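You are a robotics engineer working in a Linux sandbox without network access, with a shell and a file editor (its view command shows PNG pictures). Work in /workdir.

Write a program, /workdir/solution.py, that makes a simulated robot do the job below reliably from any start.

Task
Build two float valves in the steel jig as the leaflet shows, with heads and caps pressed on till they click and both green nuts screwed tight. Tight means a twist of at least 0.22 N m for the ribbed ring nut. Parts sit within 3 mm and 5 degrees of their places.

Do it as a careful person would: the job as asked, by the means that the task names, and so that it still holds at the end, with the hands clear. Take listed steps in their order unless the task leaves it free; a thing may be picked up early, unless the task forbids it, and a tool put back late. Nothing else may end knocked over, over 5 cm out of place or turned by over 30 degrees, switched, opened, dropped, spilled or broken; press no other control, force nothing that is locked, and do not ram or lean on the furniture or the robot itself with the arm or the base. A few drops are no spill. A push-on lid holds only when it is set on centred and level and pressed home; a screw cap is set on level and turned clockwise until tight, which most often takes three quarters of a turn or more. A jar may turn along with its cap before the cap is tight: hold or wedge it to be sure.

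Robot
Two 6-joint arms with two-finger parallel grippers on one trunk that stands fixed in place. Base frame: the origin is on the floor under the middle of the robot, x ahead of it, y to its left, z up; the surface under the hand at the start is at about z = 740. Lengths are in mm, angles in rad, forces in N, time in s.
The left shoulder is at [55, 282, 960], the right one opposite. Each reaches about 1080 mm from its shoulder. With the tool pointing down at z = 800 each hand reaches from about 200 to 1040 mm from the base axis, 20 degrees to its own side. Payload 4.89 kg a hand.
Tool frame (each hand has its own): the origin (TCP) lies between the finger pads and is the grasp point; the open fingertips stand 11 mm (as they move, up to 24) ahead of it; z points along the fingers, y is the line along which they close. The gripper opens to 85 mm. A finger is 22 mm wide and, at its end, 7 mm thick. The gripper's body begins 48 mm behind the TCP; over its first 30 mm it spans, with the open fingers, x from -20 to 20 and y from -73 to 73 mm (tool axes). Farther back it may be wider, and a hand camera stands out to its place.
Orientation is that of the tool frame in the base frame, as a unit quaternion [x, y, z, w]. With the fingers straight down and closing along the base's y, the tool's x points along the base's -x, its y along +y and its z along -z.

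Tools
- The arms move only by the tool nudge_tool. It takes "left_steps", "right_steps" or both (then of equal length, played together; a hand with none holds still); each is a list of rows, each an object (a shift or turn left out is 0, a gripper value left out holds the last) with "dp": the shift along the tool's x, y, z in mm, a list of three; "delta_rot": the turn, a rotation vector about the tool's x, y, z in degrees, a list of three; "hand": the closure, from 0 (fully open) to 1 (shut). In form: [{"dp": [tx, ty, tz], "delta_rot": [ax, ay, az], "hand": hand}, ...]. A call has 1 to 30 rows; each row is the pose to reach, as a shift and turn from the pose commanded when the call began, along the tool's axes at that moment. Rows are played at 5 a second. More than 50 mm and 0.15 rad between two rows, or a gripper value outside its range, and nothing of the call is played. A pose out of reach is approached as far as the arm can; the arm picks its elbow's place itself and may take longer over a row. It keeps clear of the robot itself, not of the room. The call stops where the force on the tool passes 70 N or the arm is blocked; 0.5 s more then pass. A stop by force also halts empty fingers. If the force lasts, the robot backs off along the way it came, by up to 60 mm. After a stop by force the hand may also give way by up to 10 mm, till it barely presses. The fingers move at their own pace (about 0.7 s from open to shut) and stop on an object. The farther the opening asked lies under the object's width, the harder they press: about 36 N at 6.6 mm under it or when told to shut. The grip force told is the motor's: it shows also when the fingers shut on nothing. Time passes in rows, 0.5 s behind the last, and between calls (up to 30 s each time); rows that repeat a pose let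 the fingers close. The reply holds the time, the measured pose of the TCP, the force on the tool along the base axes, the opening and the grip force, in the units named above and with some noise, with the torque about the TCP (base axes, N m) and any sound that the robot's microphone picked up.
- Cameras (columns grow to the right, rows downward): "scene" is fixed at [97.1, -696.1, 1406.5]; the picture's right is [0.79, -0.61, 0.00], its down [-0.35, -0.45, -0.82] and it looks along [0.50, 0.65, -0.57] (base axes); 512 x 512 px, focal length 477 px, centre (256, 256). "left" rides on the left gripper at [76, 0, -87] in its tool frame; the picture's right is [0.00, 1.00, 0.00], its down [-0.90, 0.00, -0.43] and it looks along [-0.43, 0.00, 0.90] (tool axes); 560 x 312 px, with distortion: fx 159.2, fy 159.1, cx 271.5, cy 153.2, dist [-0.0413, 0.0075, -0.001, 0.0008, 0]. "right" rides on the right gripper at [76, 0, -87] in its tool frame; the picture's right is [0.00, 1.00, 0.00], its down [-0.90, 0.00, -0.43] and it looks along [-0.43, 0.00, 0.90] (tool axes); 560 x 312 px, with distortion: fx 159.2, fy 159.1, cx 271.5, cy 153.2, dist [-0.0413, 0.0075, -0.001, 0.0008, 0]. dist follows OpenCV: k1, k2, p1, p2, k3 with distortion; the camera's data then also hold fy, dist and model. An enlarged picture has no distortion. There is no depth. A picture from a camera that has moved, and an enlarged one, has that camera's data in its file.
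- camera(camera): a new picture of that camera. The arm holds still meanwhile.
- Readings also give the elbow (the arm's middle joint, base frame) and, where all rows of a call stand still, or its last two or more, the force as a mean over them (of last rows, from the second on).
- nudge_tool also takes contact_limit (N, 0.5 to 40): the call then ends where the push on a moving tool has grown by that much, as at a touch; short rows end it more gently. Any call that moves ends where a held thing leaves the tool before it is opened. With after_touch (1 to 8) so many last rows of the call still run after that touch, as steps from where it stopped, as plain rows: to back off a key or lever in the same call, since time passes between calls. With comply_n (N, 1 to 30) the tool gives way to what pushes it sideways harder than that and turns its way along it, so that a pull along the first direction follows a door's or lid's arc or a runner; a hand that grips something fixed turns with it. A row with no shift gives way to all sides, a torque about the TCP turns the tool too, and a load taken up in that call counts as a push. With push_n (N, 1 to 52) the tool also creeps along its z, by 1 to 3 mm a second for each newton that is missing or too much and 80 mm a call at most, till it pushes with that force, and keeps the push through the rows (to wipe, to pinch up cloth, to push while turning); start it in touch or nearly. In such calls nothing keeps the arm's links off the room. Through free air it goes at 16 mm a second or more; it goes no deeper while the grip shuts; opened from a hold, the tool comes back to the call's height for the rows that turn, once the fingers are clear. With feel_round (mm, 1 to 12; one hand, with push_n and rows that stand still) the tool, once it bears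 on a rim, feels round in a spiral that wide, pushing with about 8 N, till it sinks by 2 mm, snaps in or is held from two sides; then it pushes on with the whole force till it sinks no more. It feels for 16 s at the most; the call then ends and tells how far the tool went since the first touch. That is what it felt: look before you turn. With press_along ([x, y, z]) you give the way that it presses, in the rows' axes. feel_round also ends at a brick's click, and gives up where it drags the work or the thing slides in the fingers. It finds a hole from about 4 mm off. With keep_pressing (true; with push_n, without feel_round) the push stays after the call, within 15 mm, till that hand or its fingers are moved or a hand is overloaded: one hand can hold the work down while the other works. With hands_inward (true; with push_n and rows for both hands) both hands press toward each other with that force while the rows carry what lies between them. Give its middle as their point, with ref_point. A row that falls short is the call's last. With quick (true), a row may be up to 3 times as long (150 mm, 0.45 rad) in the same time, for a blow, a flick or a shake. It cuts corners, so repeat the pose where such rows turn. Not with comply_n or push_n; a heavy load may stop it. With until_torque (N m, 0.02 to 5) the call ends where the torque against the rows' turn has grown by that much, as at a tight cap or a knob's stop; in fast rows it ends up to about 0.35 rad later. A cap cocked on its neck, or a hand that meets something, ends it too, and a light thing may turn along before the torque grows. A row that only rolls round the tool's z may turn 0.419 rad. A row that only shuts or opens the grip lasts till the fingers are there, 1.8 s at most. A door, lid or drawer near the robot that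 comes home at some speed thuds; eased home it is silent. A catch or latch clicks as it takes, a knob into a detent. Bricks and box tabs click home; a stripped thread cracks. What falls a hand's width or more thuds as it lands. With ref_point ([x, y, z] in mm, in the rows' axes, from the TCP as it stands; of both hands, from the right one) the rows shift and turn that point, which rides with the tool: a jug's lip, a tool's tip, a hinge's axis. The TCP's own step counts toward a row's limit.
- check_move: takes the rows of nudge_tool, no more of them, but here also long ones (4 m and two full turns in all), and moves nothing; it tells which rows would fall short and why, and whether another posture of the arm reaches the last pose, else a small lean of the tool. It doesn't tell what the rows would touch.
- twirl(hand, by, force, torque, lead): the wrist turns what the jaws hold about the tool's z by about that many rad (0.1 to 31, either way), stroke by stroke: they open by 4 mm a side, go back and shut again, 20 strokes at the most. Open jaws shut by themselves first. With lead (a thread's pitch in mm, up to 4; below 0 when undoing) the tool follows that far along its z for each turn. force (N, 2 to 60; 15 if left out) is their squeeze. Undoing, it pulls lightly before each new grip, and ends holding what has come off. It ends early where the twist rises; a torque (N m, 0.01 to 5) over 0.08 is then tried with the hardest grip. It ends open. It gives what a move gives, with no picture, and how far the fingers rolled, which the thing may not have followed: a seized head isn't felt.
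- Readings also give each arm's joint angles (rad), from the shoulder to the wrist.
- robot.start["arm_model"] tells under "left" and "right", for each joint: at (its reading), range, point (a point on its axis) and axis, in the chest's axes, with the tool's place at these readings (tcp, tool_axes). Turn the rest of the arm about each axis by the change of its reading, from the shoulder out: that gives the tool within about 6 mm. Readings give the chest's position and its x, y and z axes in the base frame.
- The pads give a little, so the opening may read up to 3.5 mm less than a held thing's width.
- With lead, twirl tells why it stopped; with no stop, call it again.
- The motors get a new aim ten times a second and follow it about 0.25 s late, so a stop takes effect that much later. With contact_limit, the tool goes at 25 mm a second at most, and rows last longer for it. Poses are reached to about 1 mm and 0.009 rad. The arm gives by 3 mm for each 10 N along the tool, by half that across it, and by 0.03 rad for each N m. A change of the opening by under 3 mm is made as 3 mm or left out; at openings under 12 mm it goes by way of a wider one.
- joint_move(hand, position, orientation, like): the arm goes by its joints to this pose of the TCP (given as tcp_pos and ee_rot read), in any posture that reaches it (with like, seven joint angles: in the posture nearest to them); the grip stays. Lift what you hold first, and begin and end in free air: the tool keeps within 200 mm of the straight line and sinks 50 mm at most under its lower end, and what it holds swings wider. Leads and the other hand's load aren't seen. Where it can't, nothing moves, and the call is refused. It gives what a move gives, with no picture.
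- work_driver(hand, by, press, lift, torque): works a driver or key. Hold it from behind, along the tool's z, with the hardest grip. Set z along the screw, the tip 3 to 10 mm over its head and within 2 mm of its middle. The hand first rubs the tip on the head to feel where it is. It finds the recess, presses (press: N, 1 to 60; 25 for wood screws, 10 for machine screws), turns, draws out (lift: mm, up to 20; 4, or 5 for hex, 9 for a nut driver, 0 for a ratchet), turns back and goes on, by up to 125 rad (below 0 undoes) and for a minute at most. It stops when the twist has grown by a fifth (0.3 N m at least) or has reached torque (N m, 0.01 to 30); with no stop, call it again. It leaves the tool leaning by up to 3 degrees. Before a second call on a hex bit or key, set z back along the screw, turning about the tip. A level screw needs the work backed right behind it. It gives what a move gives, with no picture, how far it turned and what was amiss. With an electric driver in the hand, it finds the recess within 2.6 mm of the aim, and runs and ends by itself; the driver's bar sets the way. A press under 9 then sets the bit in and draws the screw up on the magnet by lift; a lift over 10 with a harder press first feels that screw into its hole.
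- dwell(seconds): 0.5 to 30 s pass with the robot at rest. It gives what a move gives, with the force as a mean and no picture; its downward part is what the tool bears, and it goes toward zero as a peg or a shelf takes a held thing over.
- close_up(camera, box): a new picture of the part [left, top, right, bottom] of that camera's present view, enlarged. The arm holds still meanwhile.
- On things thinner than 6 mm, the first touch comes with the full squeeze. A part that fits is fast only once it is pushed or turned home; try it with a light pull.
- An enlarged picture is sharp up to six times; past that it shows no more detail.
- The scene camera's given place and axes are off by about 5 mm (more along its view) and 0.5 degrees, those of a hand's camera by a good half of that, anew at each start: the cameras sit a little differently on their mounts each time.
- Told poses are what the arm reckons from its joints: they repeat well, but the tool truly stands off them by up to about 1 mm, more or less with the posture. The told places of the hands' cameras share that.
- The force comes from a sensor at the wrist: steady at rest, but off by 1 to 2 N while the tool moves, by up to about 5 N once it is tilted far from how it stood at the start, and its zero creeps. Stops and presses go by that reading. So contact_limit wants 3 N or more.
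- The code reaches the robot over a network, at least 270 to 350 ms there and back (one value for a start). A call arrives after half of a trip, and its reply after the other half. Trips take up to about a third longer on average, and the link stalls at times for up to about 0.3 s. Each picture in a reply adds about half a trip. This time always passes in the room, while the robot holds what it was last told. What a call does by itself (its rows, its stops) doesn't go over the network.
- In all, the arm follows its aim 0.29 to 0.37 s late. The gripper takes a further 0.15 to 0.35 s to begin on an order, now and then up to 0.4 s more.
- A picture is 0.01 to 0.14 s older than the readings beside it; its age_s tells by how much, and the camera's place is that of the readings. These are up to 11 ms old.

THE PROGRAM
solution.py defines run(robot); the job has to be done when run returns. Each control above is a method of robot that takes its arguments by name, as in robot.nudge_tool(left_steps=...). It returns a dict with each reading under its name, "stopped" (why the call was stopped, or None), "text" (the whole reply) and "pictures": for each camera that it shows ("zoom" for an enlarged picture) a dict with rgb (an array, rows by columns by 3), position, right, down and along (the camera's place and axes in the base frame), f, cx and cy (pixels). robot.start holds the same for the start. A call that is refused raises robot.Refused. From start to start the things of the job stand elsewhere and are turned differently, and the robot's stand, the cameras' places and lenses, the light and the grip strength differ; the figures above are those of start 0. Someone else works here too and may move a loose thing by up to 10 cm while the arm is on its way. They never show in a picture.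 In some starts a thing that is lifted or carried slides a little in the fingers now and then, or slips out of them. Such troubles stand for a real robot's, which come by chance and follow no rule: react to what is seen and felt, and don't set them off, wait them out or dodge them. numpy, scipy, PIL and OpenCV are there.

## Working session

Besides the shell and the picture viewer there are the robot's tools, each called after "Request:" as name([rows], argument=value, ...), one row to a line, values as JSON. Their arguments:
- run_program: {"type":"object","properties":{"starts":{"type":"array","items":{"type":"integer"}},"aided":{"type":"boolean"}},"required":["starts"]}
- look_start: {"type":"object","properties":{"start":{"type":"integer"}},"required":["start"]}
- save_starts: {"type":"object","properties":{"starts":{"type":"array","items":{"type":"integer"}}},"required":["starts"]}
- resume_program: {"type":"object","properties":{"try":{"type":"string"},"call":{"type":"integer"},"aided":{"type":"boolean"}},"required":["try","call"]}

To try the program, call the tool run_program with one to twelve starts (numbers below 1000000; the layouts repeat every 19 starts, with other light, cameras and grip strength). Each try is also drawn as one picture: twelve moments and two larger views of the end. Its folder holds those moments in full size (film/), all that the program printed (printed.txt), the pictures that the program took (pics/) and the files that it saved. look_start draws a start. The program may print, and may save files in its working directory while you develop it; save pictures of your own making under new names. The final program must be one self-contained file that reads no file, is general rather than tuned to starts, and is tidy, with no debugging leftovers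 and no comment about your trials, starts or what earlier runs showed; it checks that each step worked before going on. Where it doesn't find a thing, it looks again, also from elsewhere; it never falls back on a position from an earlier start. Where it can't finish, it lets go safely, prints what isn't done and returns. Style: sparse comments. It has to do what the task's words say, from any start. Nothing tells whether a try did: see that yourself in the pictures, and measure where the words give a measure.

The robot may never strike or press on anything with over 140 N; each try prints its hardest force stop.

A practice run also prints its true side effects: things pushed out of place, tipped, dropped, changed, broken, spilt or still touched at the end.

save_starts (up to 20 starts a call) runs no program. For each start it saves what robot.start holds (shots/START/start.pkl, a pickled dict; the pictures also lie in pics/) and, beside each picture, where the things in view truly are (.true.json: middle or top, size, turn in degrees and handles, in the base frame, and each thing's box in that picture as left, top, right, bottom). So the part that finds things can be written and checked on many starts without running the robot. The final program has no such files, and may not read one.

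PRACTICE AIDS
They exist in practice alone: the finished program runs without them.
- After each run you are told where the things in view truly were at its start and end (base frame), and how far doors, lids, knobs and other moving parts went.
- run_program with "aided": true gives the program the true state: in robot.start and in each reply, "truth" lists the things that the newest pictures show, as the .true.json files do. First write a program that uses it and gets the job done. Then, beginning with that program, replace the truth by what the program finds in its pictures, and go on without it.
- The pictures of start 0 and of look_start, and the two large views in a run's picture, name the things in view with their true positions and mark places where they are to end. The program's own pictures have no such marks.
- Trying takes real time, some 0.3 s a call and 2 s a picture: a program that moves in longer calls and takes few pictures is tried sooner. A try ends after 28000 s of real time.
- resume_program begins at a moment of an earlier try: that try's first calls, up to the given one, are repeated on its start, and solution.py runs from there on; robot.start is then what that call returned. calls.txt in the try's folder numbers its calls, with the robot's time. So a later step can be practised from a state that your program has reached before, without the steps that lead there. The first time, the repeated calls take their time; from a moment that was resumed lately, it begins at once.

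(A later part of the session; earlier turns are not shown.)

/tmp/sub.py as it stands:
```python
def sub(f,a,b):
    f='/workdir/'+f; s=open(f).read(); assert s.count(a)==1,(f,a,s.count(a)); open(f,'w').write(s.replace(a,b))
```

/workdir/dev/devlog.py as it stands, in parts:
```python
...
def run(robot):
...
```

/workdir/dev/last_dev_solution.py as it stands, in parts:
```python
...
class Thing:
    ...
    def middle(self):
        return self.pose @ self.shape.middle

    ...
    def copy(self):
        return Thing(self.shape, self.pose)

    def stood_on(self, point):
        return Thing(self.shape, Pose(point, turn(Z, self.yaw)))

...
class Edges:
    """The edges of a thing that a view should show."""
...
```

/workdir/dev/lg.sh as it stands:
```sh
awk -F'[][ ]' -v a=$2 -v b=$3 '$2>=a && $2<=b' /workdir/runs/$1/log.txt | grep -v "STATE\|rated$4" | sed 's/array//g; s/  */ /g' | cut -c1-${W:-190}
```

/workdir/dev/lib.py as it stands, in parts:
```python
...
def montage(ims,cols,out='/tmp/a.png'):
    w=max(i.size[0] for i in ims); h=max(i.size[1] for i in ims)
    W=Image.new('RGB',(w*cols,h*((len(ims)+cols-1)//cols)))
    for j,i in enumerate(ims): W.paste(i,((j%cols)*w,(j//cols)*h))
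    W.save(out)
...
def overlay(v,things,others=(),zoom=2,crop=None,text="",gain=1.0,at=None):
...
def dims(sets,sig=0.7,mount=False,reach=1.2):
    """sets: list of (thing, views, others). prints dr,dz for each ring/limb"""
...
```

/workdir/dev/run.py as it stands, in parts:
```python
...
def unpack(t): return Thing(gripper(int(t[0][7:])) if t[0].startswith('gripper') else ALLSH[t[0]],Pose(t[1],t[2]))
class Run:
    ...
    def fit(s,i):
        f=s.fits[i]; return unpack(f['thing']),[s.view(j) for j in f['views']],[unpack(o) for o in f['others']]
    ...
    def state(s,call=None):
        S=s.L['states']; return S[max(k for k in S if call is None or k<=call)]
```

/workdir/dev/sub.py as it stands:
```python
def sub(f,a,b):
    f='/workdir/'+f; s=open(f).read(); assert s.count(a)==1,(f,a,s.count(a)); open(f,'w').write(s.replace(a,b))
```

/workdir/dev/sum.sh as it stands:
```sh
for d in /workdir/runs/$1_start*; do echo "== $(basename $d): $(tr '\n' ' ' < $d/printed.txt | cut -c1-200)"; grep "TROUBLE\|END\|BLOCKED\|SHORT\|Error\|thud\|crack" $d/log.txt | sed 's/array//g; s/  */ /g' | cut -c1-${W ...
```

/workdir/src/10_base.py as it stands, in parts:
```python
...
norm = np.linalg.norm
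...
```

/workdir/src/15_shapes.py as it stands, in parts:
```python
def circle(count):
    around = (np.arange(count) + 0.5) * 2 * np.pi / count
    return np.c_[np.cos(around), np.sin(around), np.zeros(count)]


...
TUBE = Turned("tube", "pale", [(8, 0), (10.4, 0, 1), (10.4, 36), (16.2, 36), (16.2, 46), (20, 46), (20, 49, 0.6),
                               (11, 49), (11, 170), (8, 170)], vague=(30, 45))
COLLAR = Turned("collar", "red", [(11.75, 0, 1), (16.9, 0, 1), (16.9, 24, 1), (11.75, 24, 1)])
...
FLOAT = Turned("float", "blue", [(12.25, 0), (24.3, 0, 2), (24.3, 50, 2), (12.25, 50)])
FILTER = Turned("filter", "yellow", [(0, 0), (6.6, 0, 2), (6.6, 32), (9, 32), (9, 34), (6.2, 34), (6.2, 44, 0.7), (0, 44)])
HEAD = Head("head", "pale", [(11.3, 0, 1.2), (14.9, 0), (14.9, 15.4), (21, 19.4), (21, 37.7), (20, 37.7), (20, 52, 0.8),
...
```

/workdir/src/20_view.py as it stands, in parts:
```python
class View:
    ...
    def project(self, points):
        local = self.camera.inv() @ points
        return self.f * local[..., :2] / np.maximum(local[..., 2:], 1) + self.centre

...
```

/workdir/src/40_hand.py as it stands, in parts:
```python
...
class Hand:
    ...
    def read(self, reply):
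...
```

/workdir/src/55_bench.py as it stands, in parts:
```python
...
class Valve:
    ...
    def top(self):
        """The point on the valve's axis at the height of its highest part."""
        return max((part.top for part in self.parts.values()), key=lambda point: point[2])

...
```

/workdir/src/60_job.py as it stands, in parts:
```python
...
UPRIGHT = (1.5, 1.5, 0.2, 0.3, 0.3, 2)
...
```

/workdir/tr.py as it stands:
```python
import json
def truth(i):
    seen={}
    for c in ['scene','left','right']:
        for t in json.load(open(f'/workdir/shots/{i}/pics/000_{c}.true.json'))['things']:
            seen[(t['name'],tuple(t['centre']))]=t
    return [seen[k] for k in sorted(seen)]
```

```bash
cd /workdir && bash dev/lg.sh 036_start47 160 200 "\| way " | head -30; echo ...; bash dev/lg.sh 036_start47 560 830 "\| way \|fit " | grep -v "press \|in hand" | head -70
```

```text
[164 295s] fit 12 inspect tube [610.9 -30.5 842. ] tilt 0.13 support 0.64 latest 0.63
[164 295s] inspect tube left [-0.2 0. -0. ] 0.64 free [-0. 0. -0.3] 0.18 0.64
[171 307s] fit 13 locate collar [644.2 195.5 758.8] tilt 178.95 support 0.67 latest 0.67
[181 322s] gone guard [724.7 180.5 764.3] 0.1
[181 322s] found [('guard', ([689., 139., 765.]), 1, 0.85)]
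[188 334s] fit 14 locate collar [ 601.2 -358.9 758.2] tilt 1.25 support 0.69 latest 0.71
[188 334s] grip right collar top 16 46.8 [ 601.6 -358.9 777.1] -7.33 1.25
[192 341s] fit 15 take collar [ 601.1 -358.9 758.2] tilt 1.12 support 0.69 latest 0.61
[198 352s] fit 16 mate tube [ 611.1 -150.4 842. ] tilt 0.11 support 0.61 latest 0.63
[198 352s] mate [ 611.3 -150.3 927. ] [ 611.1 -150.5 927. ]
[199 352s] fit 17 hold collar [ 656.4 -175.8 963.7] tilt 1.17 support 0.74 latest 0.74
[199 352s] in hand [ 0.3 -0. 30.8] [ 0.6 0.2 30.7] 0.98
...
[562 972s] pin 1.3 [ 572. -279.4 762.2]
[562 972s] grip right diaphragm top 8 24.5 [ 575.2 -280.2 777.9] -15.74 12.5
[575 995s] mate [ 610.9 -150.5 961. ] [ 611.1 -150.8 960.9]
[581 1005s] set on diaphragm right bottom [ 611.2 -150.6 956.3] seat 952 drop 4.0 [-0.2 0.3 -0.3]
[582 1007s] let go right [ 610.4 -150.5 987.2] 13.0 [-0.5 0.6 -0.1]
[587 1014s] inspect diaphragm right [-0.8 0.1 -0.1] 0.73 free [ 0.1 -0. -0.4] 0.67 0.76
[594 1024s] grip left insert top 16 35 [577.7 207.7 780.3] 0.52 0.0
[607 1047s] mate [612.4 -31. 961. ] [612.5 -30.9 961. ]
[613 1057s] set on insert left bottom [612.4 -30.9 957.7] seat 956 drop -2.0 [0.3 0.9 7.5]
[614 1059s] let go left [612.6 -30.5 992.8] 13.6 [0.3 0.3 0.2]
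[619 1065s] inspect insert left [ 0.4 -0.2 0.2] 0.53 free [-0.3 0.2 1.4] 2.61 0.8
[623 1070s] inspect insert left [ 0.5 -0.2 0.3] 0.65 free [-0.5 0.1 1.2] 2.32 0.78
[623 1070s] TROUBLE the insert doesn't sit right on the left valve
[629 1078s] grip left insert top 16 35 [613.6 -31.3 992. ] -11.52 2.52
[642 1099s] mate [612.5 -30.9 961. ] [612.5 -31. 961. ]
[650 1113s] set on insert left bottom [612.7 -30.9 957.5] seat 956 drop -2.0 [ 0.1 -0.1 7.3]
[651 1115s] let go left [612.5 -30.5 992.9] 13.6 [ 0.1 -0.1 0.5]
[656 1122s] inspect insert left [0.5 0.2 0.2] 0.53 free [-0.2 -0. 1.1] 2.74 0.77
[660 1126s] inspect insert left [0.8 0.1 0.3] 0.62 free [-0.4 0.1 1.1] 2.61 0.77
[660 1126s] TROUBLE the insert doesn't sit right on the left valve
[666 1134s] grip left insert top 16 35 [614. -31.3 991.6] -11.18 2.5
[679 1155s] mate [612.5 -31. 961. ] [612.5 -31.1 961. ]
[684 1164s] set on insert left bottom [612.7 -31.8 957.1] seat 956 drop -2.0 [-0.4 0.5 7.6]
[685 1166s] let go left [612.2 -31.1 992.4] 13.6 [0.2 0.3 0.3]
[690 1172s] inspect insert left [ 0.1 -0.4 0.2] 0.59 free [-0.2 0.1 1.1] 2.32 0.82
[694 1177s] inspect insert left [ 0.2 -0.2 0.3] 0.7 free [-0.3 0. 0.8] 2.17 0.83
[694 1177s] TROUBLE the insert doesn't sit right on the left valve
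[700 1184s] grip left insert top 16 35 [613.3 -31.6 991.8] -7.8 2.22
[713 1206s] mate [612.5 -31.1 961. ] [612.4 -31.1 961. ]
[721 1219s] set on insert left bottom [612.3 -31.2 957.1] seat 956 drop -2.0 [-0.9 0.5 8. ]
[722 1222s] let go left [611.3 -30.7 992.1] 13.6 [ 0.1 -0.4 0.4]
[727 1228s] inspect insert left [-0. 0. 0.2] 0.64 free [-0.1 0. 0.8] 2.26 0.82
[731 1233s] inspect insert left [ 0.2 -0.1 0.3] 0.73 free [-0.3 0.1 0.7] 2.03 0.81
[738 1244s] grip right insert top 16 35 [ 546.3 -334.9 780.5] -2.22 0.0
[751 1267s] mate [ 611.1 -150.8 960.9] [ 611.1 -150.6 960.8]
[759 1280s] set on insert right bottom [ 611.9 -150.8 955.3] seat 956 drop -2.0 [ 0.1 -0.3 2.3]
[760 1282s] let go right [ 610.8 -150.7 989.8] 13.6 [ 0.2 -0.1 -0.3]
[765 1288s] inspect insert right [ 0.3 -0.3 0. ] 0.78 free [ 0. 0. -0.] 0.23 0.75
[771 1297s] grip right nut top 13 62.4 [ 631. -281. 770.] -1.54 0.0
[784 1320s] mate [ 611.3 -151. 983. ] [ 611.3 -150.9 982.8]
[792 1334s] reply right [ 612. -151. 982.2] F [-0.6 0.3 0.9] open 50.0 stopped in row 10 (right hand): the force on the tool changed by as much as was asked; the commanded pose now 
[792 1334s] set on nut right bottom [ 611.9 -151.1 957.4] seat 952 drop -2.0 [-0.6 0.3 0.9]
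[800 1407s] twirl 12.01 False [ 611. -151. 979.] [11. 8. 0.] 55.1
[801 1450s] reply right [ 611. -151.2 978.5] F [-0.5 0.2 0.3] open 73.4 the twist at the wrist rose to the torque asked for 
[801 1450s] twirl 6.91 True [ 611. -151.2 978.5] [-3. -8. 0.] 55.1
[805 1461s] let go right [ 610.9 -151. 978.5] 24.0 [-0.3 -0.3 -0.4]
[810 1468s] inspect nut right [-0.5 -0.7 -0. ] 0.67 free [ 0.1 0. -0.3] 0.74 0.68
[817 1481s] grip left nut top 13 62.4 [625.3 312. 768.3] -88.04 12.16
[828 1505s] mate [612.7 -31.3 983. ] [611.8 -31.2 983.1]
```

Request:
resume_program(try="036_start54", call=367)

```text
start 54: the program ran to its end; ended at 1792 s after 700 calls; force stops 0; side effects: none; picture: runs/041_start54/film.png
truly, at the start (base frame, mm): riser tube middle [803.0, 290.0, 831.0], turned 53.0 degrees; height collar middle [696.0, 160.0, 758.0], turned 90.0 degrees; float guard middle [723.0, 223.0, 764.0], turned 82.0 degrees; ring float middle [803.0, 88.0, 771.0], turned 2.0 degrees; inlet filter middle [594.0, 70.0, 768.0], turned 120.0 degrees; rubber diaphragm middle [509.0, 148.0, 747.0], turned 63.0 degrees; pilot insert middle [644.0, 213.0, 759.0], turned -102.0 degrees; riser tube middle [611.0, -477.0, 831.0], turned 131.0 degrees; height collar middle [680.0, -360.0, 758.0], turned -90.0 degrees; float guard middle [782.0, -350.0, 764.0], turned 32.0 degrees; ring float middle [796.0, -455.0, 771.0], turned 137.0 degrees; inlet filter middle [518.0, -308.0, 748.0], turned -112.0 degrees; rubber diaphragm middle [543.0, -462.0, 751.0], turned -104.0 degrees; pilot insert middle [595.0, -334.0, 759.0], turned -90.0 degrees; spout head middle [665.0, 78.0, 763.0], turned 140.0 degrees; ribbed ring nut middle [685.0, 312.0, 754.0], turned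 40.0 degrees
truly, at the end (base frame, mm): riser tube middle [660.0, -30.0, 842.0], turned 89.0 degrees; height collar middle [660.0, -29.0, 818.0], turned 81.0 degrees; float guard middle [660.0, -30.0, 848.0], turned 82.0 degrees; ring float middle [659.0, -30.0, 859.0], turned 2.0 degrees; inlet filter middle [661.0, -31.0, 917.0], turned 33.0 degrees; rubber diaphragm middle [662.0, -31.0, 959.0], turned 64.0 degrees; pilot insert middle [662.0, -31.0, 969.0], turned -101.0 degrees; riser tube middle [660.0, -150.0, 842.0], turned 148.0 degrees; height collar middle [660.0, -150.0, 818.0], turned -53.0 degrees; float guard middle [660.0, -150.0, 848.0], turned 44.0 degrees; ring float middle [660.0, -151.0, 859.0], turned 135.0 degrees; inlet filter middle [659.0, -150.0, 917.0], turned 108.0 degrees; rubber diaphragm middle [660.0, -150.0, 959.0], turned -103.0 degrees; pilot insert middle [660.0, -151.0, 969.0], turned -90.0 degrees; spout head middle [661.0, -37.0, 935.0], turned -90.0 degrees; ribbed ring nut middle [662.0, -31.0, 960.0], turned -57.0 degrees
The left valve has all its parts.
The right valve has all its parts.
```

```bash
cd /workdir && bash dev/sum.sh 041 | head; grep "off centre\|   at \|snap\|rock\|CHECK\|spout [lr]\|twirl\|inspect [hnc][eua][atp]" runs/041_start54/log.txt | sed 's/array//g; s/  */ /g' | cut -c1-170
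```

```text
== 041_start54: The left valve has all its parts. The right valve has all its parts. 
[1067 1792s] END cpu 37.53 real 964.45 MB 124
[403 670s] off centre [54.5 18.6] 0.48 0.58
[403 670s] at [6629.7 -304. 9536.8]
[406 674s] off centre [-45.4 -1.1] 0.45 0.6
[406 674s] at [6617.7 -304. 9538.8]
[409 678s] off centre [-13.5 -29.1] 0.42 0.59
[409 678s] at [6623.7 -308. 9537.8]
[417 687s] off centre [ 41.8 -32.4] 0.54 0.73
[479 776s] off centre [-114.5 -69. ] 0.39 0.58
[479 776s] at [ 6613.7 -1517. 9535.8]
[482 780s] off centre [-13.6 26. ] 0.44 0.64
[482 780s] at [ 6621.7 -1509. 9534.8]
[490 789s] off centre [64.7 9.6] 0.6 0.76
[527 840s] reply right [ 660.9 -150.7 970.1] F [-0.6 0.4 14.2] open 40.3 snap
[536 849s] fit 24 inspect head [ 660.7 -150.8 934.9] tilt 0.21 support 0.65 latest 0.6
[536 849s] inspect head right [-0. 0. -0.1] 0.65 free [ 0.1 -0. -0.8] 0.78 0.69
[605 954s] reply right [661. -30.9 973.3] F [-0.9 -0.4 16.6] open 40.0 snap
[614 965s] fit 32 inspect head [660.6 -30.3 934.9] tilt 0.22 support 0.64 latest 0.64
[614 965s] inspect head left [-0.3 0.1 -0.1] 0.64 free [ 0.2 0.1 -0.9] 0.73 0.69
[622 976s] spout left 0.06 lead 97.3
[630 990s] spout right 0.04 lead 67.47
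[842 1328s] twirl 12.01 False [ 659.4 -150.6 979. ] [-2. -9. -2.] 55.1
[843 1370s] twirl 6.96 True [ 658.6 -151.2 977.9] [ 4. -8. -3.] 55.1
[855 1390s] fit 59 inspect nut [ 661.1 -151.6 959.9] tilt 0.08 support 0.66 latest 0.62
[855 1390s] inspect nut right [ 0.8 -1.1 -0.1] 0.66 free [ 0. 0. -0.1] 1.21 0.68
[896 1496s] twirl 12.01 False [661. -31.3 978.7] [-16. -6. 2.] 55.1
[897 1545s] twirl 6.93 True [661.2 -32.2 977.5] [-18. 5. 1.] 55.1
[909 1562s] fit 64 inspect nut [661.4 -31.5 959.9] tilt 0.05 support 0.64 latest 0.57
[909 1562s] inspect nut left [ 0.8 -0.9 -0.1] 0.64 free [ 0.3 -0.1 -0.6] 1.48 0.66
[951 1620s] reply right [ 661.6 -152.1 999.5] F [-0.6 1.3 16.9] open 28.7 snap
[960 1630s] fit 69 inspect cap [ 661.2 -152.2 979.1] tilt 0.01 support 0.5 latest 0.49
[960 1630s] inspect cap right [ 0.2 -0.4 0.1] 0.5 free [-0.1 0.1 0.5] 2.64 0.54
[1008 1693s] reply left [663.2 -33. 997.5] F [-0.8 2.2 14.7] open 28.7 snap
[1017 1704s] fit 74 inspect cap [662.9 -32.6 979.1] tilt 0.03 support 0.54 latest 0.54
[1017 1704s] inspect cap left [ 1. -0.5 0.1] 0.54 free [-0.1 0.2 0.5] 4.33 0.54
[1023 1711s] spout left -3.03 lead 94.18
[1040 1741s] spout left -0.22 lead 71.28
[1048 1754s] spout right 1.88 lead 108.81
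[1065 1785s] spout right 0.21 lead 70.43
```

```bash
cd /workdir && cat > /tmp/t.py <<'EOF'
exec(open('/workdir/dev/run.py').read())
R=Run('041_start54')
ids=R.ids('centre'); print(ids)
tiles=[]
for i in (ids[2],ids[3],ids[5]):
    f,V,O=R.fit(i)
    tube=[o for o in O if o.shape is TUBE][0]
    v=V[0]
    c=v.project(tube.top); Z_=6; u0,v0=int(c[0]-60),int(c[1]-55)
    big=cv2.resize(v.rgb[v0:v0+110,u0:u0+120],None,fx=Z_,fy=Z_,interpolation=cv2.INTER_CUBIC); b2=big.copy()
    for t,oth,col in ((f,O,(255,0,0)),(tube,[o for o in O if o is not tube]+[f],(0,0,255))):
        E=Edges(t,v,oth)
        for p in v.project(t.pose@E.points): cv2.circle(b2,(int((p[0]-u0+.5)*Z_),int((p[1]-v0+.5)*Z_)),2,col,-1)
    tiles.append(np.vstack([big,b2]))
Image.fromarray(np.hstack(tiles)).save('/tmp/a.png')
EOF
python /tmp/t.py
```

```text
[4, 5, 6, 8, 16, 17, 19]
```

View /tmp/a.png

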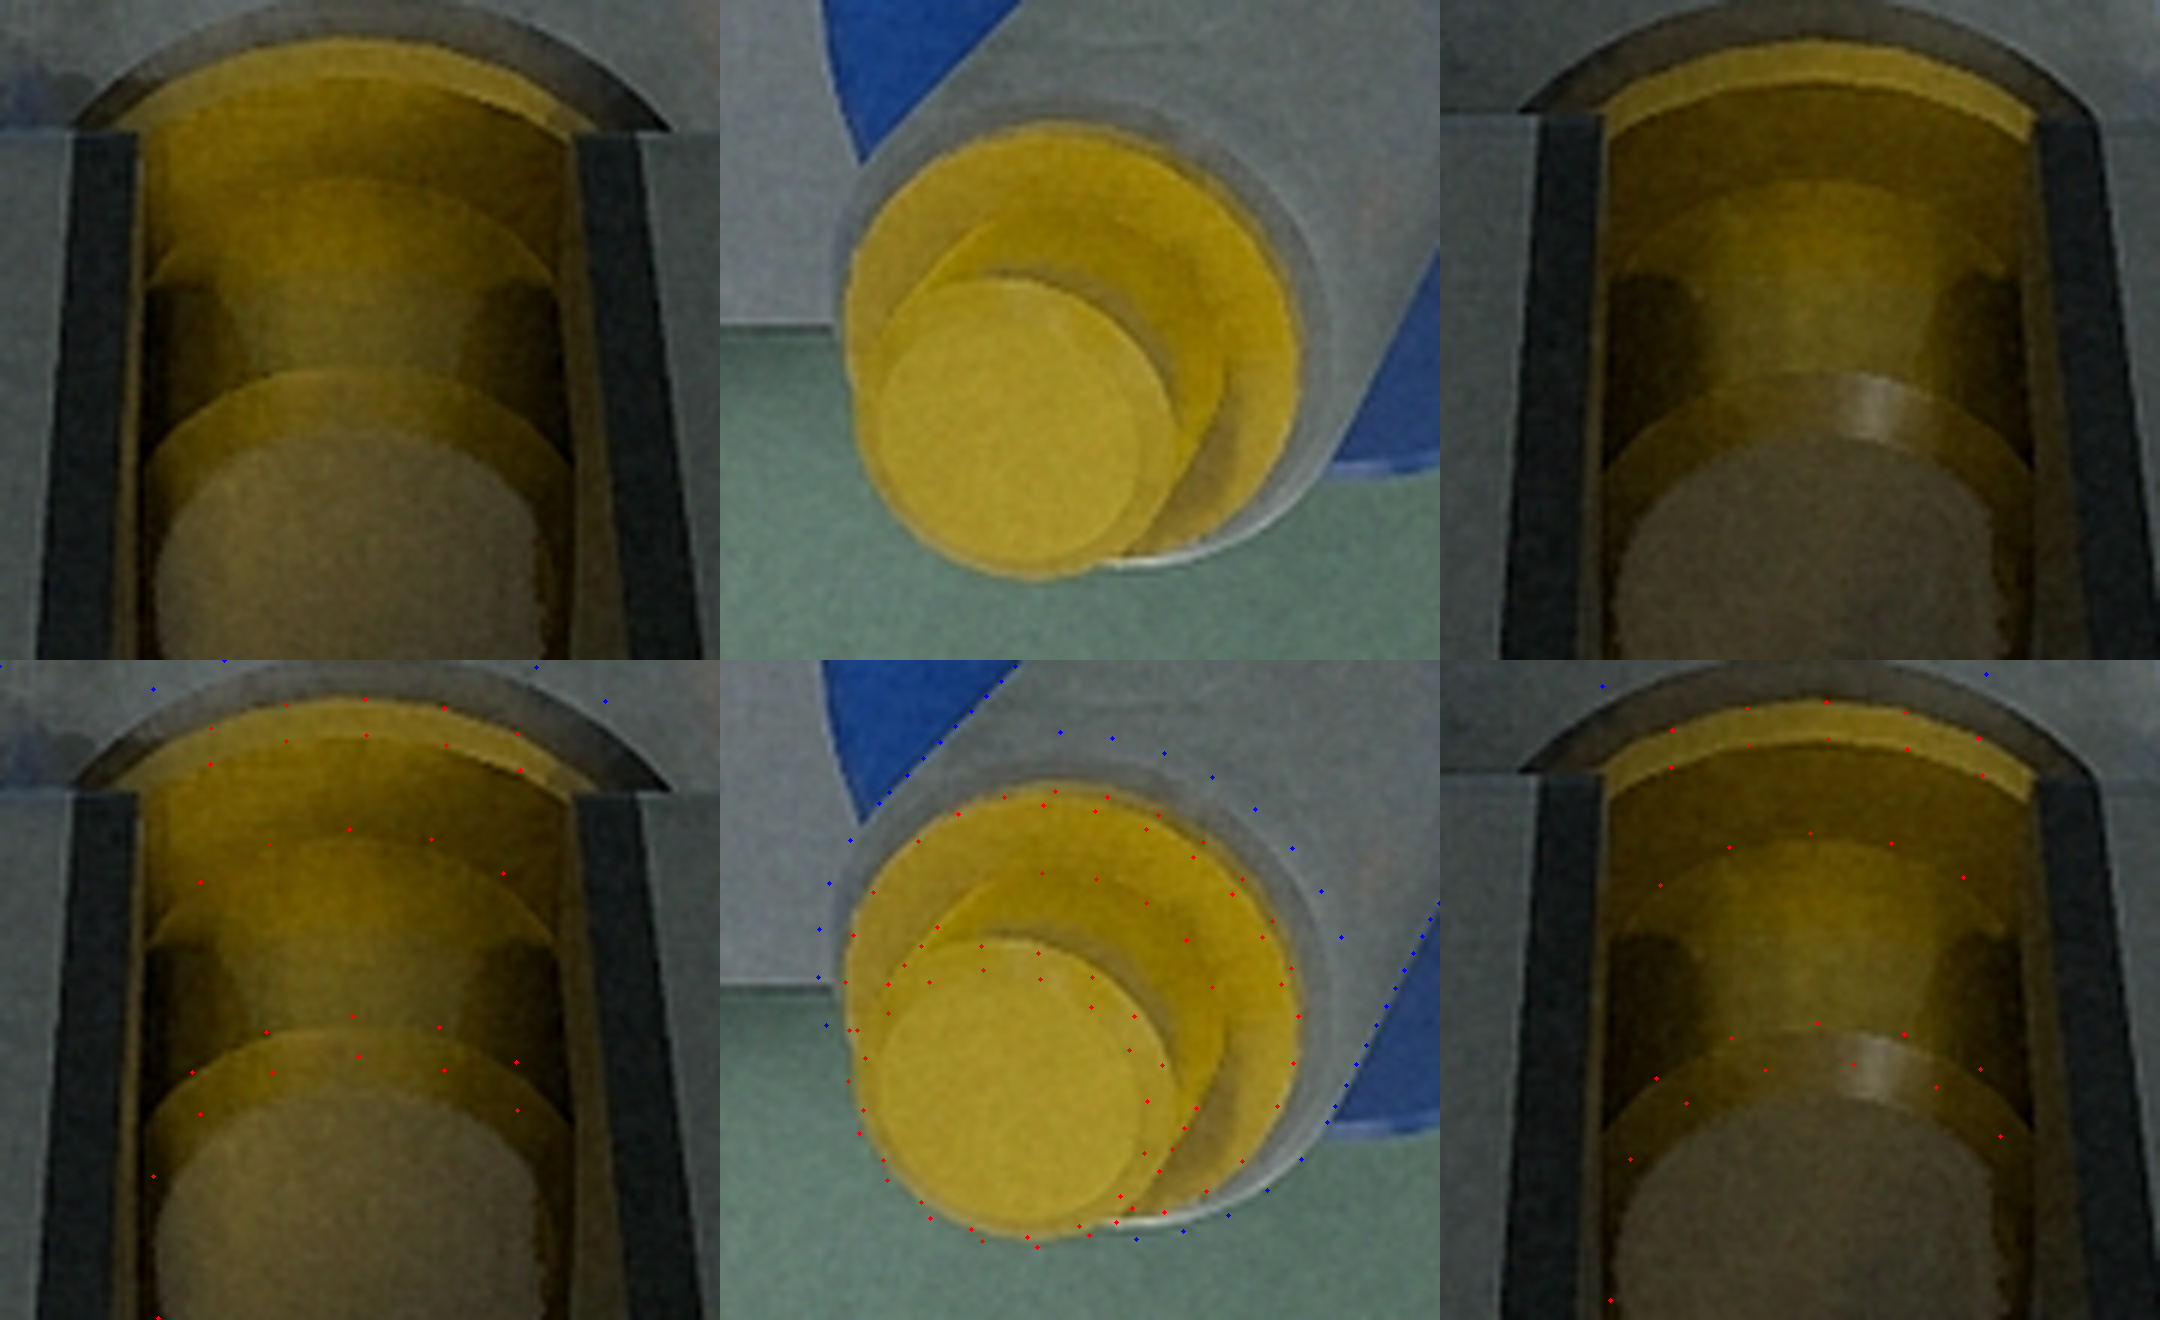

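```bash
cd /workdir && sed -n 20,200p dev/lib.py | cut -c1-220
```

```text
    hands={s:FakeHand(s) for s in ('left','right')}
    V=views_of(survey_log(i),hands)
    for v in V:
        if v.tag=='mid': v.hand.balance=v.white_balance()
    return hands,V
def run_views(name,start):
    hands,_=survey_views(start)
    return hands,views_of(pickle.load(open(f'/workdir/runs/{name}/log.pkl','rb')),hands)
def montage(ims,cols,out='/tmp/a.png'):
    w=max(i.size[0] for i in ims); h=max(i.size[1] for i in ims)
    W=Image.new('RGB',(w*cols,h*((len(ims)+cols-1)//cols)))
    for j,i in enumerate(ims): W.paste(i,((j%cols)*w,(j//cols)*h))
    W.save(out)
SH=dict(tube=TUBE,collar=COLLAR,guard=GUARD,float=FLOAT,filter=FILTER,head=HEAD,diaph=DIAPHRAGM,diaphragm=DIAPHRAGM,insert=INSERT,nut=NUT,cap=CAP)
def overlay(v,things,others=(),zoom=2,crop=None,text="",gain=1.0,at=None):
    im=Image.fromarray(np.clip(v.rgb*gain,0,255).astype(np.uint8)).resize((int(v.size[0]*zoom),int(v.size[1]*zoom)),Image.BICUBIC); d=ImageDraw.Draw(im)
    for t in things:
        e=Edges(t,v,[o for o in others if o is not t])
        for (x,y),o in zip((v.project(t.pose@e.points)+0.5)*zoom-0.5,e.outline):
            d.rectangle([round(x),round(y),round(x)+(zoom>1.2),round(y)+(zoom>1.2)],fill=(255,0,255) if o else (0,255,255))
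    if crop:
        c=(v.project((things or [at])[0].middle)*zoom).astype(int); c=np.clip(c,crop//2,np.maximum(np.array(im.size)-crop//2,crop//2)); im=im.crop((c[0]-crop//2,c[1]-crop//2,c[0]+crop//2,c[1]+crop//2))
    ImageDraw.Draw(im).text((3,2),text,fill=(255,255,0))
    return im
def calib(hand,W,guess):
    P=np.array([slide(Thing(SOCKET,Pose(guess)),[v],level_shifts(14)).pose.p for v in W])
    A=np.vstack([np.c_[np.eye(2),-v.tool.R[:2,:2]] for v in W])
    x=np.linalg.lstsq(A,P[:,:2].ravel(),rcond=None)[0]
    hand.mount=hand.mount.shifted([*x[2:],0])
    t=Thing(SOCKET,Pose([*x[:2],guess[2]]))
    fit(t,W,reach=4,freedom=(10,10,10,.01,.01,5),remount=hand)
    fit(t,W,reach=1.5,freedom=(10,10,10,.01,.01,5),remount=hand)
    return t
def dims(sets,sig=0.7,mount=False,reach=1.2):
    """sets: list of (thing, views, others). prints dr,dz for each ring/limb"""
    keys={}; rows=[]
    for k,(t,views,others) in enumerate(sets):
        sec=t.shape.section
        for v in views:
            e=Edges(t,v,others)
            if len(e)<8: continue
            e.match(reach); S,m=e.equations()
            for i,p in enumerate(e.points):
                r=np.hypot(*p[:2]); d=norm(sec-[r,p[2]],axis=1); j=d.argmin()
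                rad=t.pose.R@unit([p[0],p[1],0])
                if d[j]<0.01: key=('ring',j); comp=[(key+('r',),S[i,:3]@rad),(key+('z',),S[i,:3]@t.pose.axis)]
                elif abs(e.tangents[i,2])>0.99 and r<=t.shape.radius+.01: comp=[(('limb',round(r,1),'r'),S[i,:3]@rad)]
                else:
                    g='spout' if t.shape is HEAD else 'line'
                    comp=[((g,0,'r'),S[i,:3]@rad),((g,0,'z'),S[i,:3]@t.pose.axis)]
                    if g=='spout': comp.append(((g,0,'bore'),S[i,:3]@(t.pose.R@e.across[i])))
                for c,_ in comp: keys.setdefault(c,len(keys))
                rows.append((k,S[i],m[i],comp))
    n=6*len(sets)+6+len(keys); A=np.zeros((len(rows),n)); b=np.zeros(len(rows))
    for i,(k,S,m,comp) in enumerate(rows):
        A[i,6*k:6*k+6]=S[:6]; A[i,6*len(sets):6*len(sets)+6]=S[6:]*mount; b[i]=m
        for c,x in comp: A[i,6*len(sets)+6+keys[c]]=x
    pr=np.r_[np.tile([1/3]*3+[20]*3,len(sets)),[1/2]*3,[200]*3,[1/sig]*len(keys)]
    C=np.linalg.inv(A.T@A+np.diag(pr**2)); x=C@A.T@b; o=6*len(sets)+6
    out={}
    for c,j in sorted(keys.items()):
        name=f"ring {sec[c[1]]}" if c[0]=='ring' else f"{c[0]} {c[1]}"
        out.setdefault(name,[]).append(f"d{c[2]}={x[o+j]:+.2f}({np.sqrt(C[o+j,o+j]):.2f})")
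    print(sets[0][0].shape.name,'; '.join(k+' '+' '.join(v) for k,v in out.items()))
def mounted(name,start):
    hands,V=run_views(name,start)
    for s,m in pickle.load(open('/workdir/dev/mounts.pkl','rb'))[start].items(): hands[s].mount=Pose(*m)
    return hands,V
def calibrated_survey(i):
    """old survey pictures of layout i, with mounts from the known jig place"""
    import os
    hands,V=survey_views(i)
    f=f'/workdir/dev/cache_{i}.pkl'
    if not os.path.exists(f):
        js=[find_jig(v) for v in V if v.tag=='mid']; p=np.mean([j.p for j in js],0)
        p[:2]=np.round((p[:2]-10)/50)*50+10
        out={}
        for (s,h) in hands.items():
            W=[v for v in V if v.hand is h and v.shows(p+[0,h.sign*60,0],20)]
            t=slide(Thing(SOCKETS,Pose(p)),W[:1],level_shifts(9)); d=p-t.pose.p
            h.mount=h.mount.shifted(DOWN@d); t=Thing(SOCKETS,Pose(p))
            for r in (6,2.5): fit(t,W,reach=r,freedom=(.01,.01,.01,.01,.01,.01),remount=h)
            out[s]=(h.mount.p,h.mount.R)
        pickle.dump((p,out),open(f,'wb'))
    p,out=pickle.load(open(f,'rb'))
    for s,m in out.items(): hands[s].mount=Pose(*m)
    return Pose(p),V
KIND={'riser tube':'tube','height collar':'collar','float guard':'guard','ring float':'float','inlet filter':'filter','spout head':'head','rubber diaphragm':'diaphragm','pilot insert':'insert','ribbed ring nut':'nut'}
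```

```bash
cd /workdir && cat > /tmp/e.py <<'EOF'
exec(open('/workdir/dev/sub.py').read())
sub('src/15_shapes.py', "(11, 49), (11, 170), (8, 170)]", "(11, 49), (11, 170, 1), (8, 170)]")
sub('src/15_shapes.py', "(6.2, 44, 0.7)", "(6.2, 44, 1.1)")
EOF
python /tmp/e.py; cat > /tmp/t.py <<'EOF'
exec(open('/workdir/dev/run.py').read())
RS=[Run(n) for n in ['036_start44','036_start48','036_start49','036_start52','036_start47']]
for name,tags in (('tube',('mate','inspect','locate')),('filter',('inspect','locate'))):
    sets=[]
    for R in RS:
        for tag in tags:
            for i in R.ids(tag,name)[:4]:
                t,V,O=R.fit(i)
                if t.tilt<8 and R.fits[i]['support']>0.55:
                    fit(t,V,O,1.5,(1,1,1,1,1,2)); sets.append((t,V,O))
    print(len(sets)); dims(sets,reach=0.7)
EOF
python /tmp/t.py | tr ';' '\n'
```

```text
36
tube limb 11.0 dr=+0.05(0.01)
 ring [20. 46.] dr=-0.05(0.05) dz=+0.11(0.50)
 ring [20.  48.4] dr=-0.06(0.06) dz=+0.23(0.45)
 ring [19.4 49. ] dr=+0.27(0.07) dz=-0.32(0.46)
 ring [11. 49.] dr=-0.02(0.43) dz=+0.00(0.69)
 ring [ 11. 169.] dr=-0.00(0.05) dz=-0.16(0.31)
 ring [ 10. 170.] dr=+0.09(0.05) dz=-0.03(0.32)
 ring [  8. 170.] dr=-0.01(0.03) dz=+0.15(0.30)
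20
filter limb 6.2 dr=+0.03(0.03)
 limb 6.6 dr=+0.05(0.03)
 ring [6.6 2. ] dr=+0.01(0.08) dz=+0.01(0.40)
 ring [ 9. 32.] dr=+0.11(0.05) dz=+0.40(0.32)
 ring [ 9. 34.] dr=+0.12(0.04) dz=-0.16(0.31)
 ring [ 6.2 34. ] dr=-0.03(0.22) dz=-0.20(0.58)
 ring [ 6.2 42.9] dr=+0.03(0.04) dz=-0.21(0.30)
 ring [ 5.1 44. ] dr=+0.05(0.09) dz=+0.16(0.36)
```

```bash
cd /workdir && cat > /tmp/e.py <<'EOF'
exec(open('/workdir/dev/sub.py').read())
sub('src/15_shapes.py', "[(0, 0), (6.6, 0, 2), (6.6, 32), (9, 32), (9, 34), (6.2, 34), (6.2, 44, 1.1), (0, 44)])", """[(0, 0), (6.6, 0, 2), (6.6, 32), (9.1, 32), (9.1, 33.5), (6.2, 33.5), (6.2, 43.7, 1.2),
                                     (0, 43.7)])""")
EOF
python /tmp/e.py; cat > /tmp/t.py <<'EOF'
exec(open('/workdir/dev/run.py').read())
def off(f,tube,V,O):
    O=[o for o in O if o is not tube and o is not f]
    tube=tube.copy(); f=f.stood_on([*f.middle[:2],895])
    fit(tube,V,O+[f],2.5,UPRIGHT); fit(f,V,O+[tube],1.5,UPRIGHT)
    a=(f.middle-tube.top)[:2]
    return f"{a.round(2)} |{norm(a):.2f}| s {tube.support:.2f} {f.support:.2f}"
for name in sys.argv[1:]:
    R=Run(name)
    for i in (R.ids('centre','filter') or R.ids('inspect','filter')):
        f,V,O=R.fit(i)
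        tube=min((o for o in O if o.shape is TUBE),key=lambda o:norm(o.top-f.top))
        print(name,i,len(V),round(tube.top[1]),off(f,tube,V,O))
EOF
python /tmp/t.py 041_start54 036_start44 036_start47 036_start48 036_start49 036_start52 036_start54 036_start40; cp /tmp/t.py dev/t_centre.py
```

```text
041_start54 4 1 -30 [ 0.63 -0.01] |0.63| s 0.58 0.65
041_start54 5 1 -31 [-0.28 -0.17] |0.33| s 0.51 0.61
041_start54 6 1 -30 [ 0.46 -0.45] |0.64| s 0.57 0.62
041_start54 8 2 -31 [ 0.45 -0.34] |0.57| s 0.60 0.76
041_start54 16 1 -151 [-0.42 -0.94] |1.03| s 0.54 0.56
041_start54 17 1 -151 [0.5  0.34] |0.61| s 0.56 0.59
041_start54 19 2 -151 [0.72 0.07] |0.72| s 0.64 0.80
036_start44 49 2 -150 [-0.41 -0.31] |0.51| s 0.56 0.79
036_start44 54 2 -30 [-0.1  -0.14] |0.17| s 0.61 0.77
036_start47 48 2 -151 [-0.41 -0.3 ] |0.51| s 0.58 0.79
036_start47 53 2 -31 [-0.88 -0.05] |0.88| s 0.65 0.82
036_start48 47 2 -99 [ 0.39 -0.35] |0.52| s 0.62 0.75
036_start48 52 2 21 [-0.01 -0.58] |0.58| s 0.51 0.76
036_start49 47 2 -49 [ 0.67 -0.64] |0.93| s 0.56 0.81
036_start49 52 2 71 [-0.53  0.03] |0.53| s 0.58 0.77
036_start52 44 2 20 [ 0.31 -0.16] |0.35| s 0.54 0.73
036_start52 49 2 -100 [ 0.31 -0.26] |0.40| s 0.61 0.73
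036_start54 44 2 -30 [ 1.01 -0.05] |1.01| s 0.62 0.77
036_start54 52 2 -151 [-0.44 -0.35] |0.56| s 0.64 0.79
036_start40 52 2 21 [ 0.96 -0.29] |1.00| s 0.61 0.75
```

```bash
cd /workdir && cat > dev/t_lean.py <<'EOF'
exec(open('/workdir/dev/run.py').read())
np.set_printoptions(precision=1,suppress=True,linewidth=220,sign=' ')
for name in sys.argv[1:]:
    R=Run(name); S=R.state()
    for vn,parts in S['valves']:
        ax=unpack(parts[0]).top[:2]
        out=f"{name} {vn:5s}"
        for tag,sh in (('mate','tube'),('inspect','head'),('mate','head'),('inspect','insert'),('inspect','nut'),('mate','insert'),('inspect','cap'),('spout','head')):
            ts=[unpack(R.fits[i]['thing']) for i in R.ids(tag,sh)]
            ts=[t for t in ts if norm(t.top[:2]-ax)<10]
            if ts: out+=f" {tag[0]}.{sh}{(ts[-1].top[:2]-ax)}"
        print(out)
EOF
python dev/t_lean.py 041_start54 036_start44 036_start47 036_start48 036_start49 036_start52
```

```text
041_start54 left  m.tube[-0.2  0.2] i.head[-0.5  0.1] m.head[ 0.  0.] i.insert[-0.5  0.1] i.nut[ 0.3 -1. ] m.insert[ 0.9 -1.6] i.cap[ 1.8 -2.1] s.head[ 0.9 -0.3]
041_start54 right m.tube[-0.4 -0.1] i.head[-0.3 -0.2] m.head[-0.2 -0.2] i.insert[-0.7  0.2] i.nut[ 0. -1.] m.insert[-0.1 -1.2] i.cap[ 0.1 -1.6] s.head[-0.2 -0.5]
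036_start44 left  m.tube[ 0.3  0.1] i.head[ 0.   0.2] m.head[ 0.1 -0.1] i.insert[-0.1 -0.4] i.nut[ 0.3 -0.6] m.insert[ 0.4 -1.2] i.cap[ 1.  -1.1] s.head[ 0.2 -0.4]
036_start44 right m.tube[ 0.1 -0.2] i.head[-0.2 -0.3] m.head[-0.2 -0.3] i.insert[-0.5 -0.7] i.nut[-0.4 -0.8] m.insert[ 0.3 -1. ] i.cap[ 1.3 -0.3] s.head[ 0.1 -0.1]
036_start47 left  m.tube[-0.4 -0.1] i.head[ 1.2 -0.4] m.head[ 1.4 -0.7] i.insert[ 1.7 -0.9] i.nut[ 1.  -1.2] m.insert[ 0.7 -1. ] i.cap[ 2.4 -1.3] s.head[ 0.8 -0.2]
036_start47 right m.tube[-0.1 -0. ] i.head[-0.2 -0.2] m.head[-0.2  0. ] i.insert[ 0.1 -0.3] i.nut[-0.4 -1. ] m.insert[-0.3 -0.4] i.cap[ 0.7 -0.2] s.head[-0.1 -0.6]
036_start48 left  m.tube[-0.1 -0.1] i.head[-0.4 -0. ] m.head[-0.6  0.1] i.insert[-1.1  0.4] i.nut[ 1.  -0.4] m.insert[ 1.4 -0.5] i.cap[ 2.5 -1. ] s.head[ 0.6 -0.3]
036_start48 right m.tube[ 0.3 -0.2] i.head[-0.1 -0.3] m.head[ 0.1 -0.1] i.insert[-0.4 -0.7] i.nut[ 0.2 -0.7] m.insert[ 0.7 -0.9] i.cap[ 0.3 -1.1] s.head[-0.1 -0.1]
036_start49 left  m.tube[-0.2 -0. ] i.head[-0.3  0.2] m.head[-0.3  0.1] i.insert[-0.6 -0.4] i.nut[ 0.2 -0.4] m.insert[ 0.9 -0.8] i.cap[ 1.3 -0.9] s.head[ 0.3 -0.4]
036_start49 right m.tube[-0.4  0.1] i.head[-0.3  0.2] m.head[-0.4  0.3] i.insert[-0.4  0.5] i.nut[-0.3 -0.8] m.insert[ 0.1 -0.8] i.cap[ 0.5 -0.6] s.head[ 0.  -0.4]
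036_start52 left  m.tube[ 0.2 -0.8] i.head[-0.3 -0.1] m.head[-0.7 -0. ] i.insert[-0.4 -0.1] i.nut[-0.2 -1.2] m.insert[ 0.1 -1.9] i.cap[-0.  -2.1] s.head[-0.1 -0.4]
036_start52 right m.tube[-0. -0.] i.head[-0.1 -0.1] m.head[-0.3  0.1] i.insert[-0.3 -0.4] i.nut[ 0.6 -1.1] m.insert[ 1.2 -1.9] i.cap[ 1.6 -1.5] s.head[ 0.5  0. ]
```

```bash
cd /workdir && cat > /tmp/t.py <<'EOF'
exec(open('/workdir/dev/run.py').read())
RS=[Run(n) for n in ['036_start44','036_start48','036_start49','036_start52','036_start47','041_start54']]
for name,tags in (('cap',('inspect','locate')),('nut',('inspect','locate')),('insert',('inspect','locate')),('head',('inspect','locate','spout')),('diaphragm',('inspect','locate'))):
    sets=[]
    for R in RS:
        for tag in tags:
            for i in R.ids(tag,name)[:2]:
                t,V,O=R.fit(i)
                if R.fits[i]['support']>0.45:
                    fit(t,V,O,1.5,(1,1,1,2,2,2)); sets.append((t,V,O))
    print(len(sets)); dims(sets,reach=0.9)
EOF
python /tmp/t.py | tr ';' '\n'; cat > /tmp/t2.py <<'EOF'
exec(open('/workdir/dev/run.py').read())
R=Run('041_start54')
ims=[]
for i in (R.ids('inspect','cap')[-1],R.ids('mate','insert')[-1],R.ids('inspect','nut')[-1],R.ids('locate','cap')[-1]):
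    t,V,O=R.fit(i)
    ims+=[overlay(v,[t],O,zoom=3,crop=500,gain=1.5) for v in V[:2]]
montage(ims,4)
EOF
python /tmp/t2.py
```

```text
23
cap limb 14.4 dr=+0.07(0.02)
 ring [14.4  0. ] dr=+0.02(0.04) dz=-0.74(0.37)
 ring [14.4 14. ] dr=-0.04(0.02) dz=+0.22(0.35)
 ring [12.4 16. ] dr=+0.05(0.03) dz=+0.37(0.35)
24
nut limb 24.7 dr=+0.07(0.03)
 ring [20.5  0. ] dr=-0.04(0.43) dz=+0.12(0.59)
 ring [24.7  0. ] dr=-0.05(0.04) dz=+0.11(0.32)
 ring [24.7 15.2] dr=+0.02(0.03) dz=-0.11(0.28)
 ring [23.9 16. ] dr=+0.13(0.04) dz=+0.16(0.29)
 ring [12. 16.] dr=+0.01(0.02) dz=+0.08(0.28)
 ring [12. 13.] dr=+0.04(0.05) dz=-0.31(0.30)
24
insert limb 11.0 dr=-0.03(0.02)
 limb 18.5 dr=+0.03(0.05)
 ring [18.5  5. ] dr=-0.04(0.04) dz=-0.13(0.32)
 ring [18.5  8. ] dr=+0.03(0.02) dz=+0.04(0.30)
 ring [11.  8.] dr=-0.01(0.19) dz=-0.09(0.54)
 ring [11.  26.2] dr=+0.02(0.03) dz=-0.16(0.30)
 ring [10.2 27. ] dr=-0.05(0.05) dz=+0.33(0.32)
36
head limb 14.9 dr=+0.16(0.08)
 limb 20.0 dr=+0.08(0.04)
 limb 21.0 dr=+0.04(0.02)
 ring [11.3  1.2] dr=-0.02(0.31) dz=+0.20(0.33)
 ring [12.5  0. ] dr=+0.32(0.30) dz=+0.01(0.23)
 ring [14.9  0. ] dr=+0.21(0.08) dz=+0.03(0.21)
 ring [14.9 15.4] dr=-0.06(0.48) dz=-0.24(0.33)
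 ring [21.  19.4] dr=+0.06(0.03) dz=+0.02(0.21)
 ring [21.  37.7] dr=+0.06(0.03) dz=+0.30(0.22)
 ring [20.  37.7] dr=+0.37(0.30) dz=-0.04(0.64)
 ring [20.  51.2] dr=-0.16(0.04) dz=-0.12(0.21)
 ring [19.2 52. ] dr=-0.05(0.04) dz=+0.12(0.21)
 ring [17.5 52. ] dr=-0.08(0.06) dz=+0.25(0.24)
 ring [16.7 51.2] dr=-0.12(0.04) dz=-0.07(0.22)
 spout 0 dbore=+0.05(0.02) dr=-0.03(0.05) dz=-0.03(0.22)
24
diaphragm limb 6.0 dr=+0.04(0.02)
 limb 15.9 dr=-0.12(0.04)
 line 0 dr=+0.01(0.03) dz=+0.23(0.30)
 ring [15.9  0. ] dr=-0.15(0.05) dz=+0.60(0.34)
 ring [15.9  4. ] dr=-0.11(0.02) dz=-0.03(0.30)
 ring [6. 4.] dr=-0.05(0.19) dz=-0.11(0.51)
 ring [ 6.  13.7] dr=+0.02(0.03) dz=-0.38(0.30)
```

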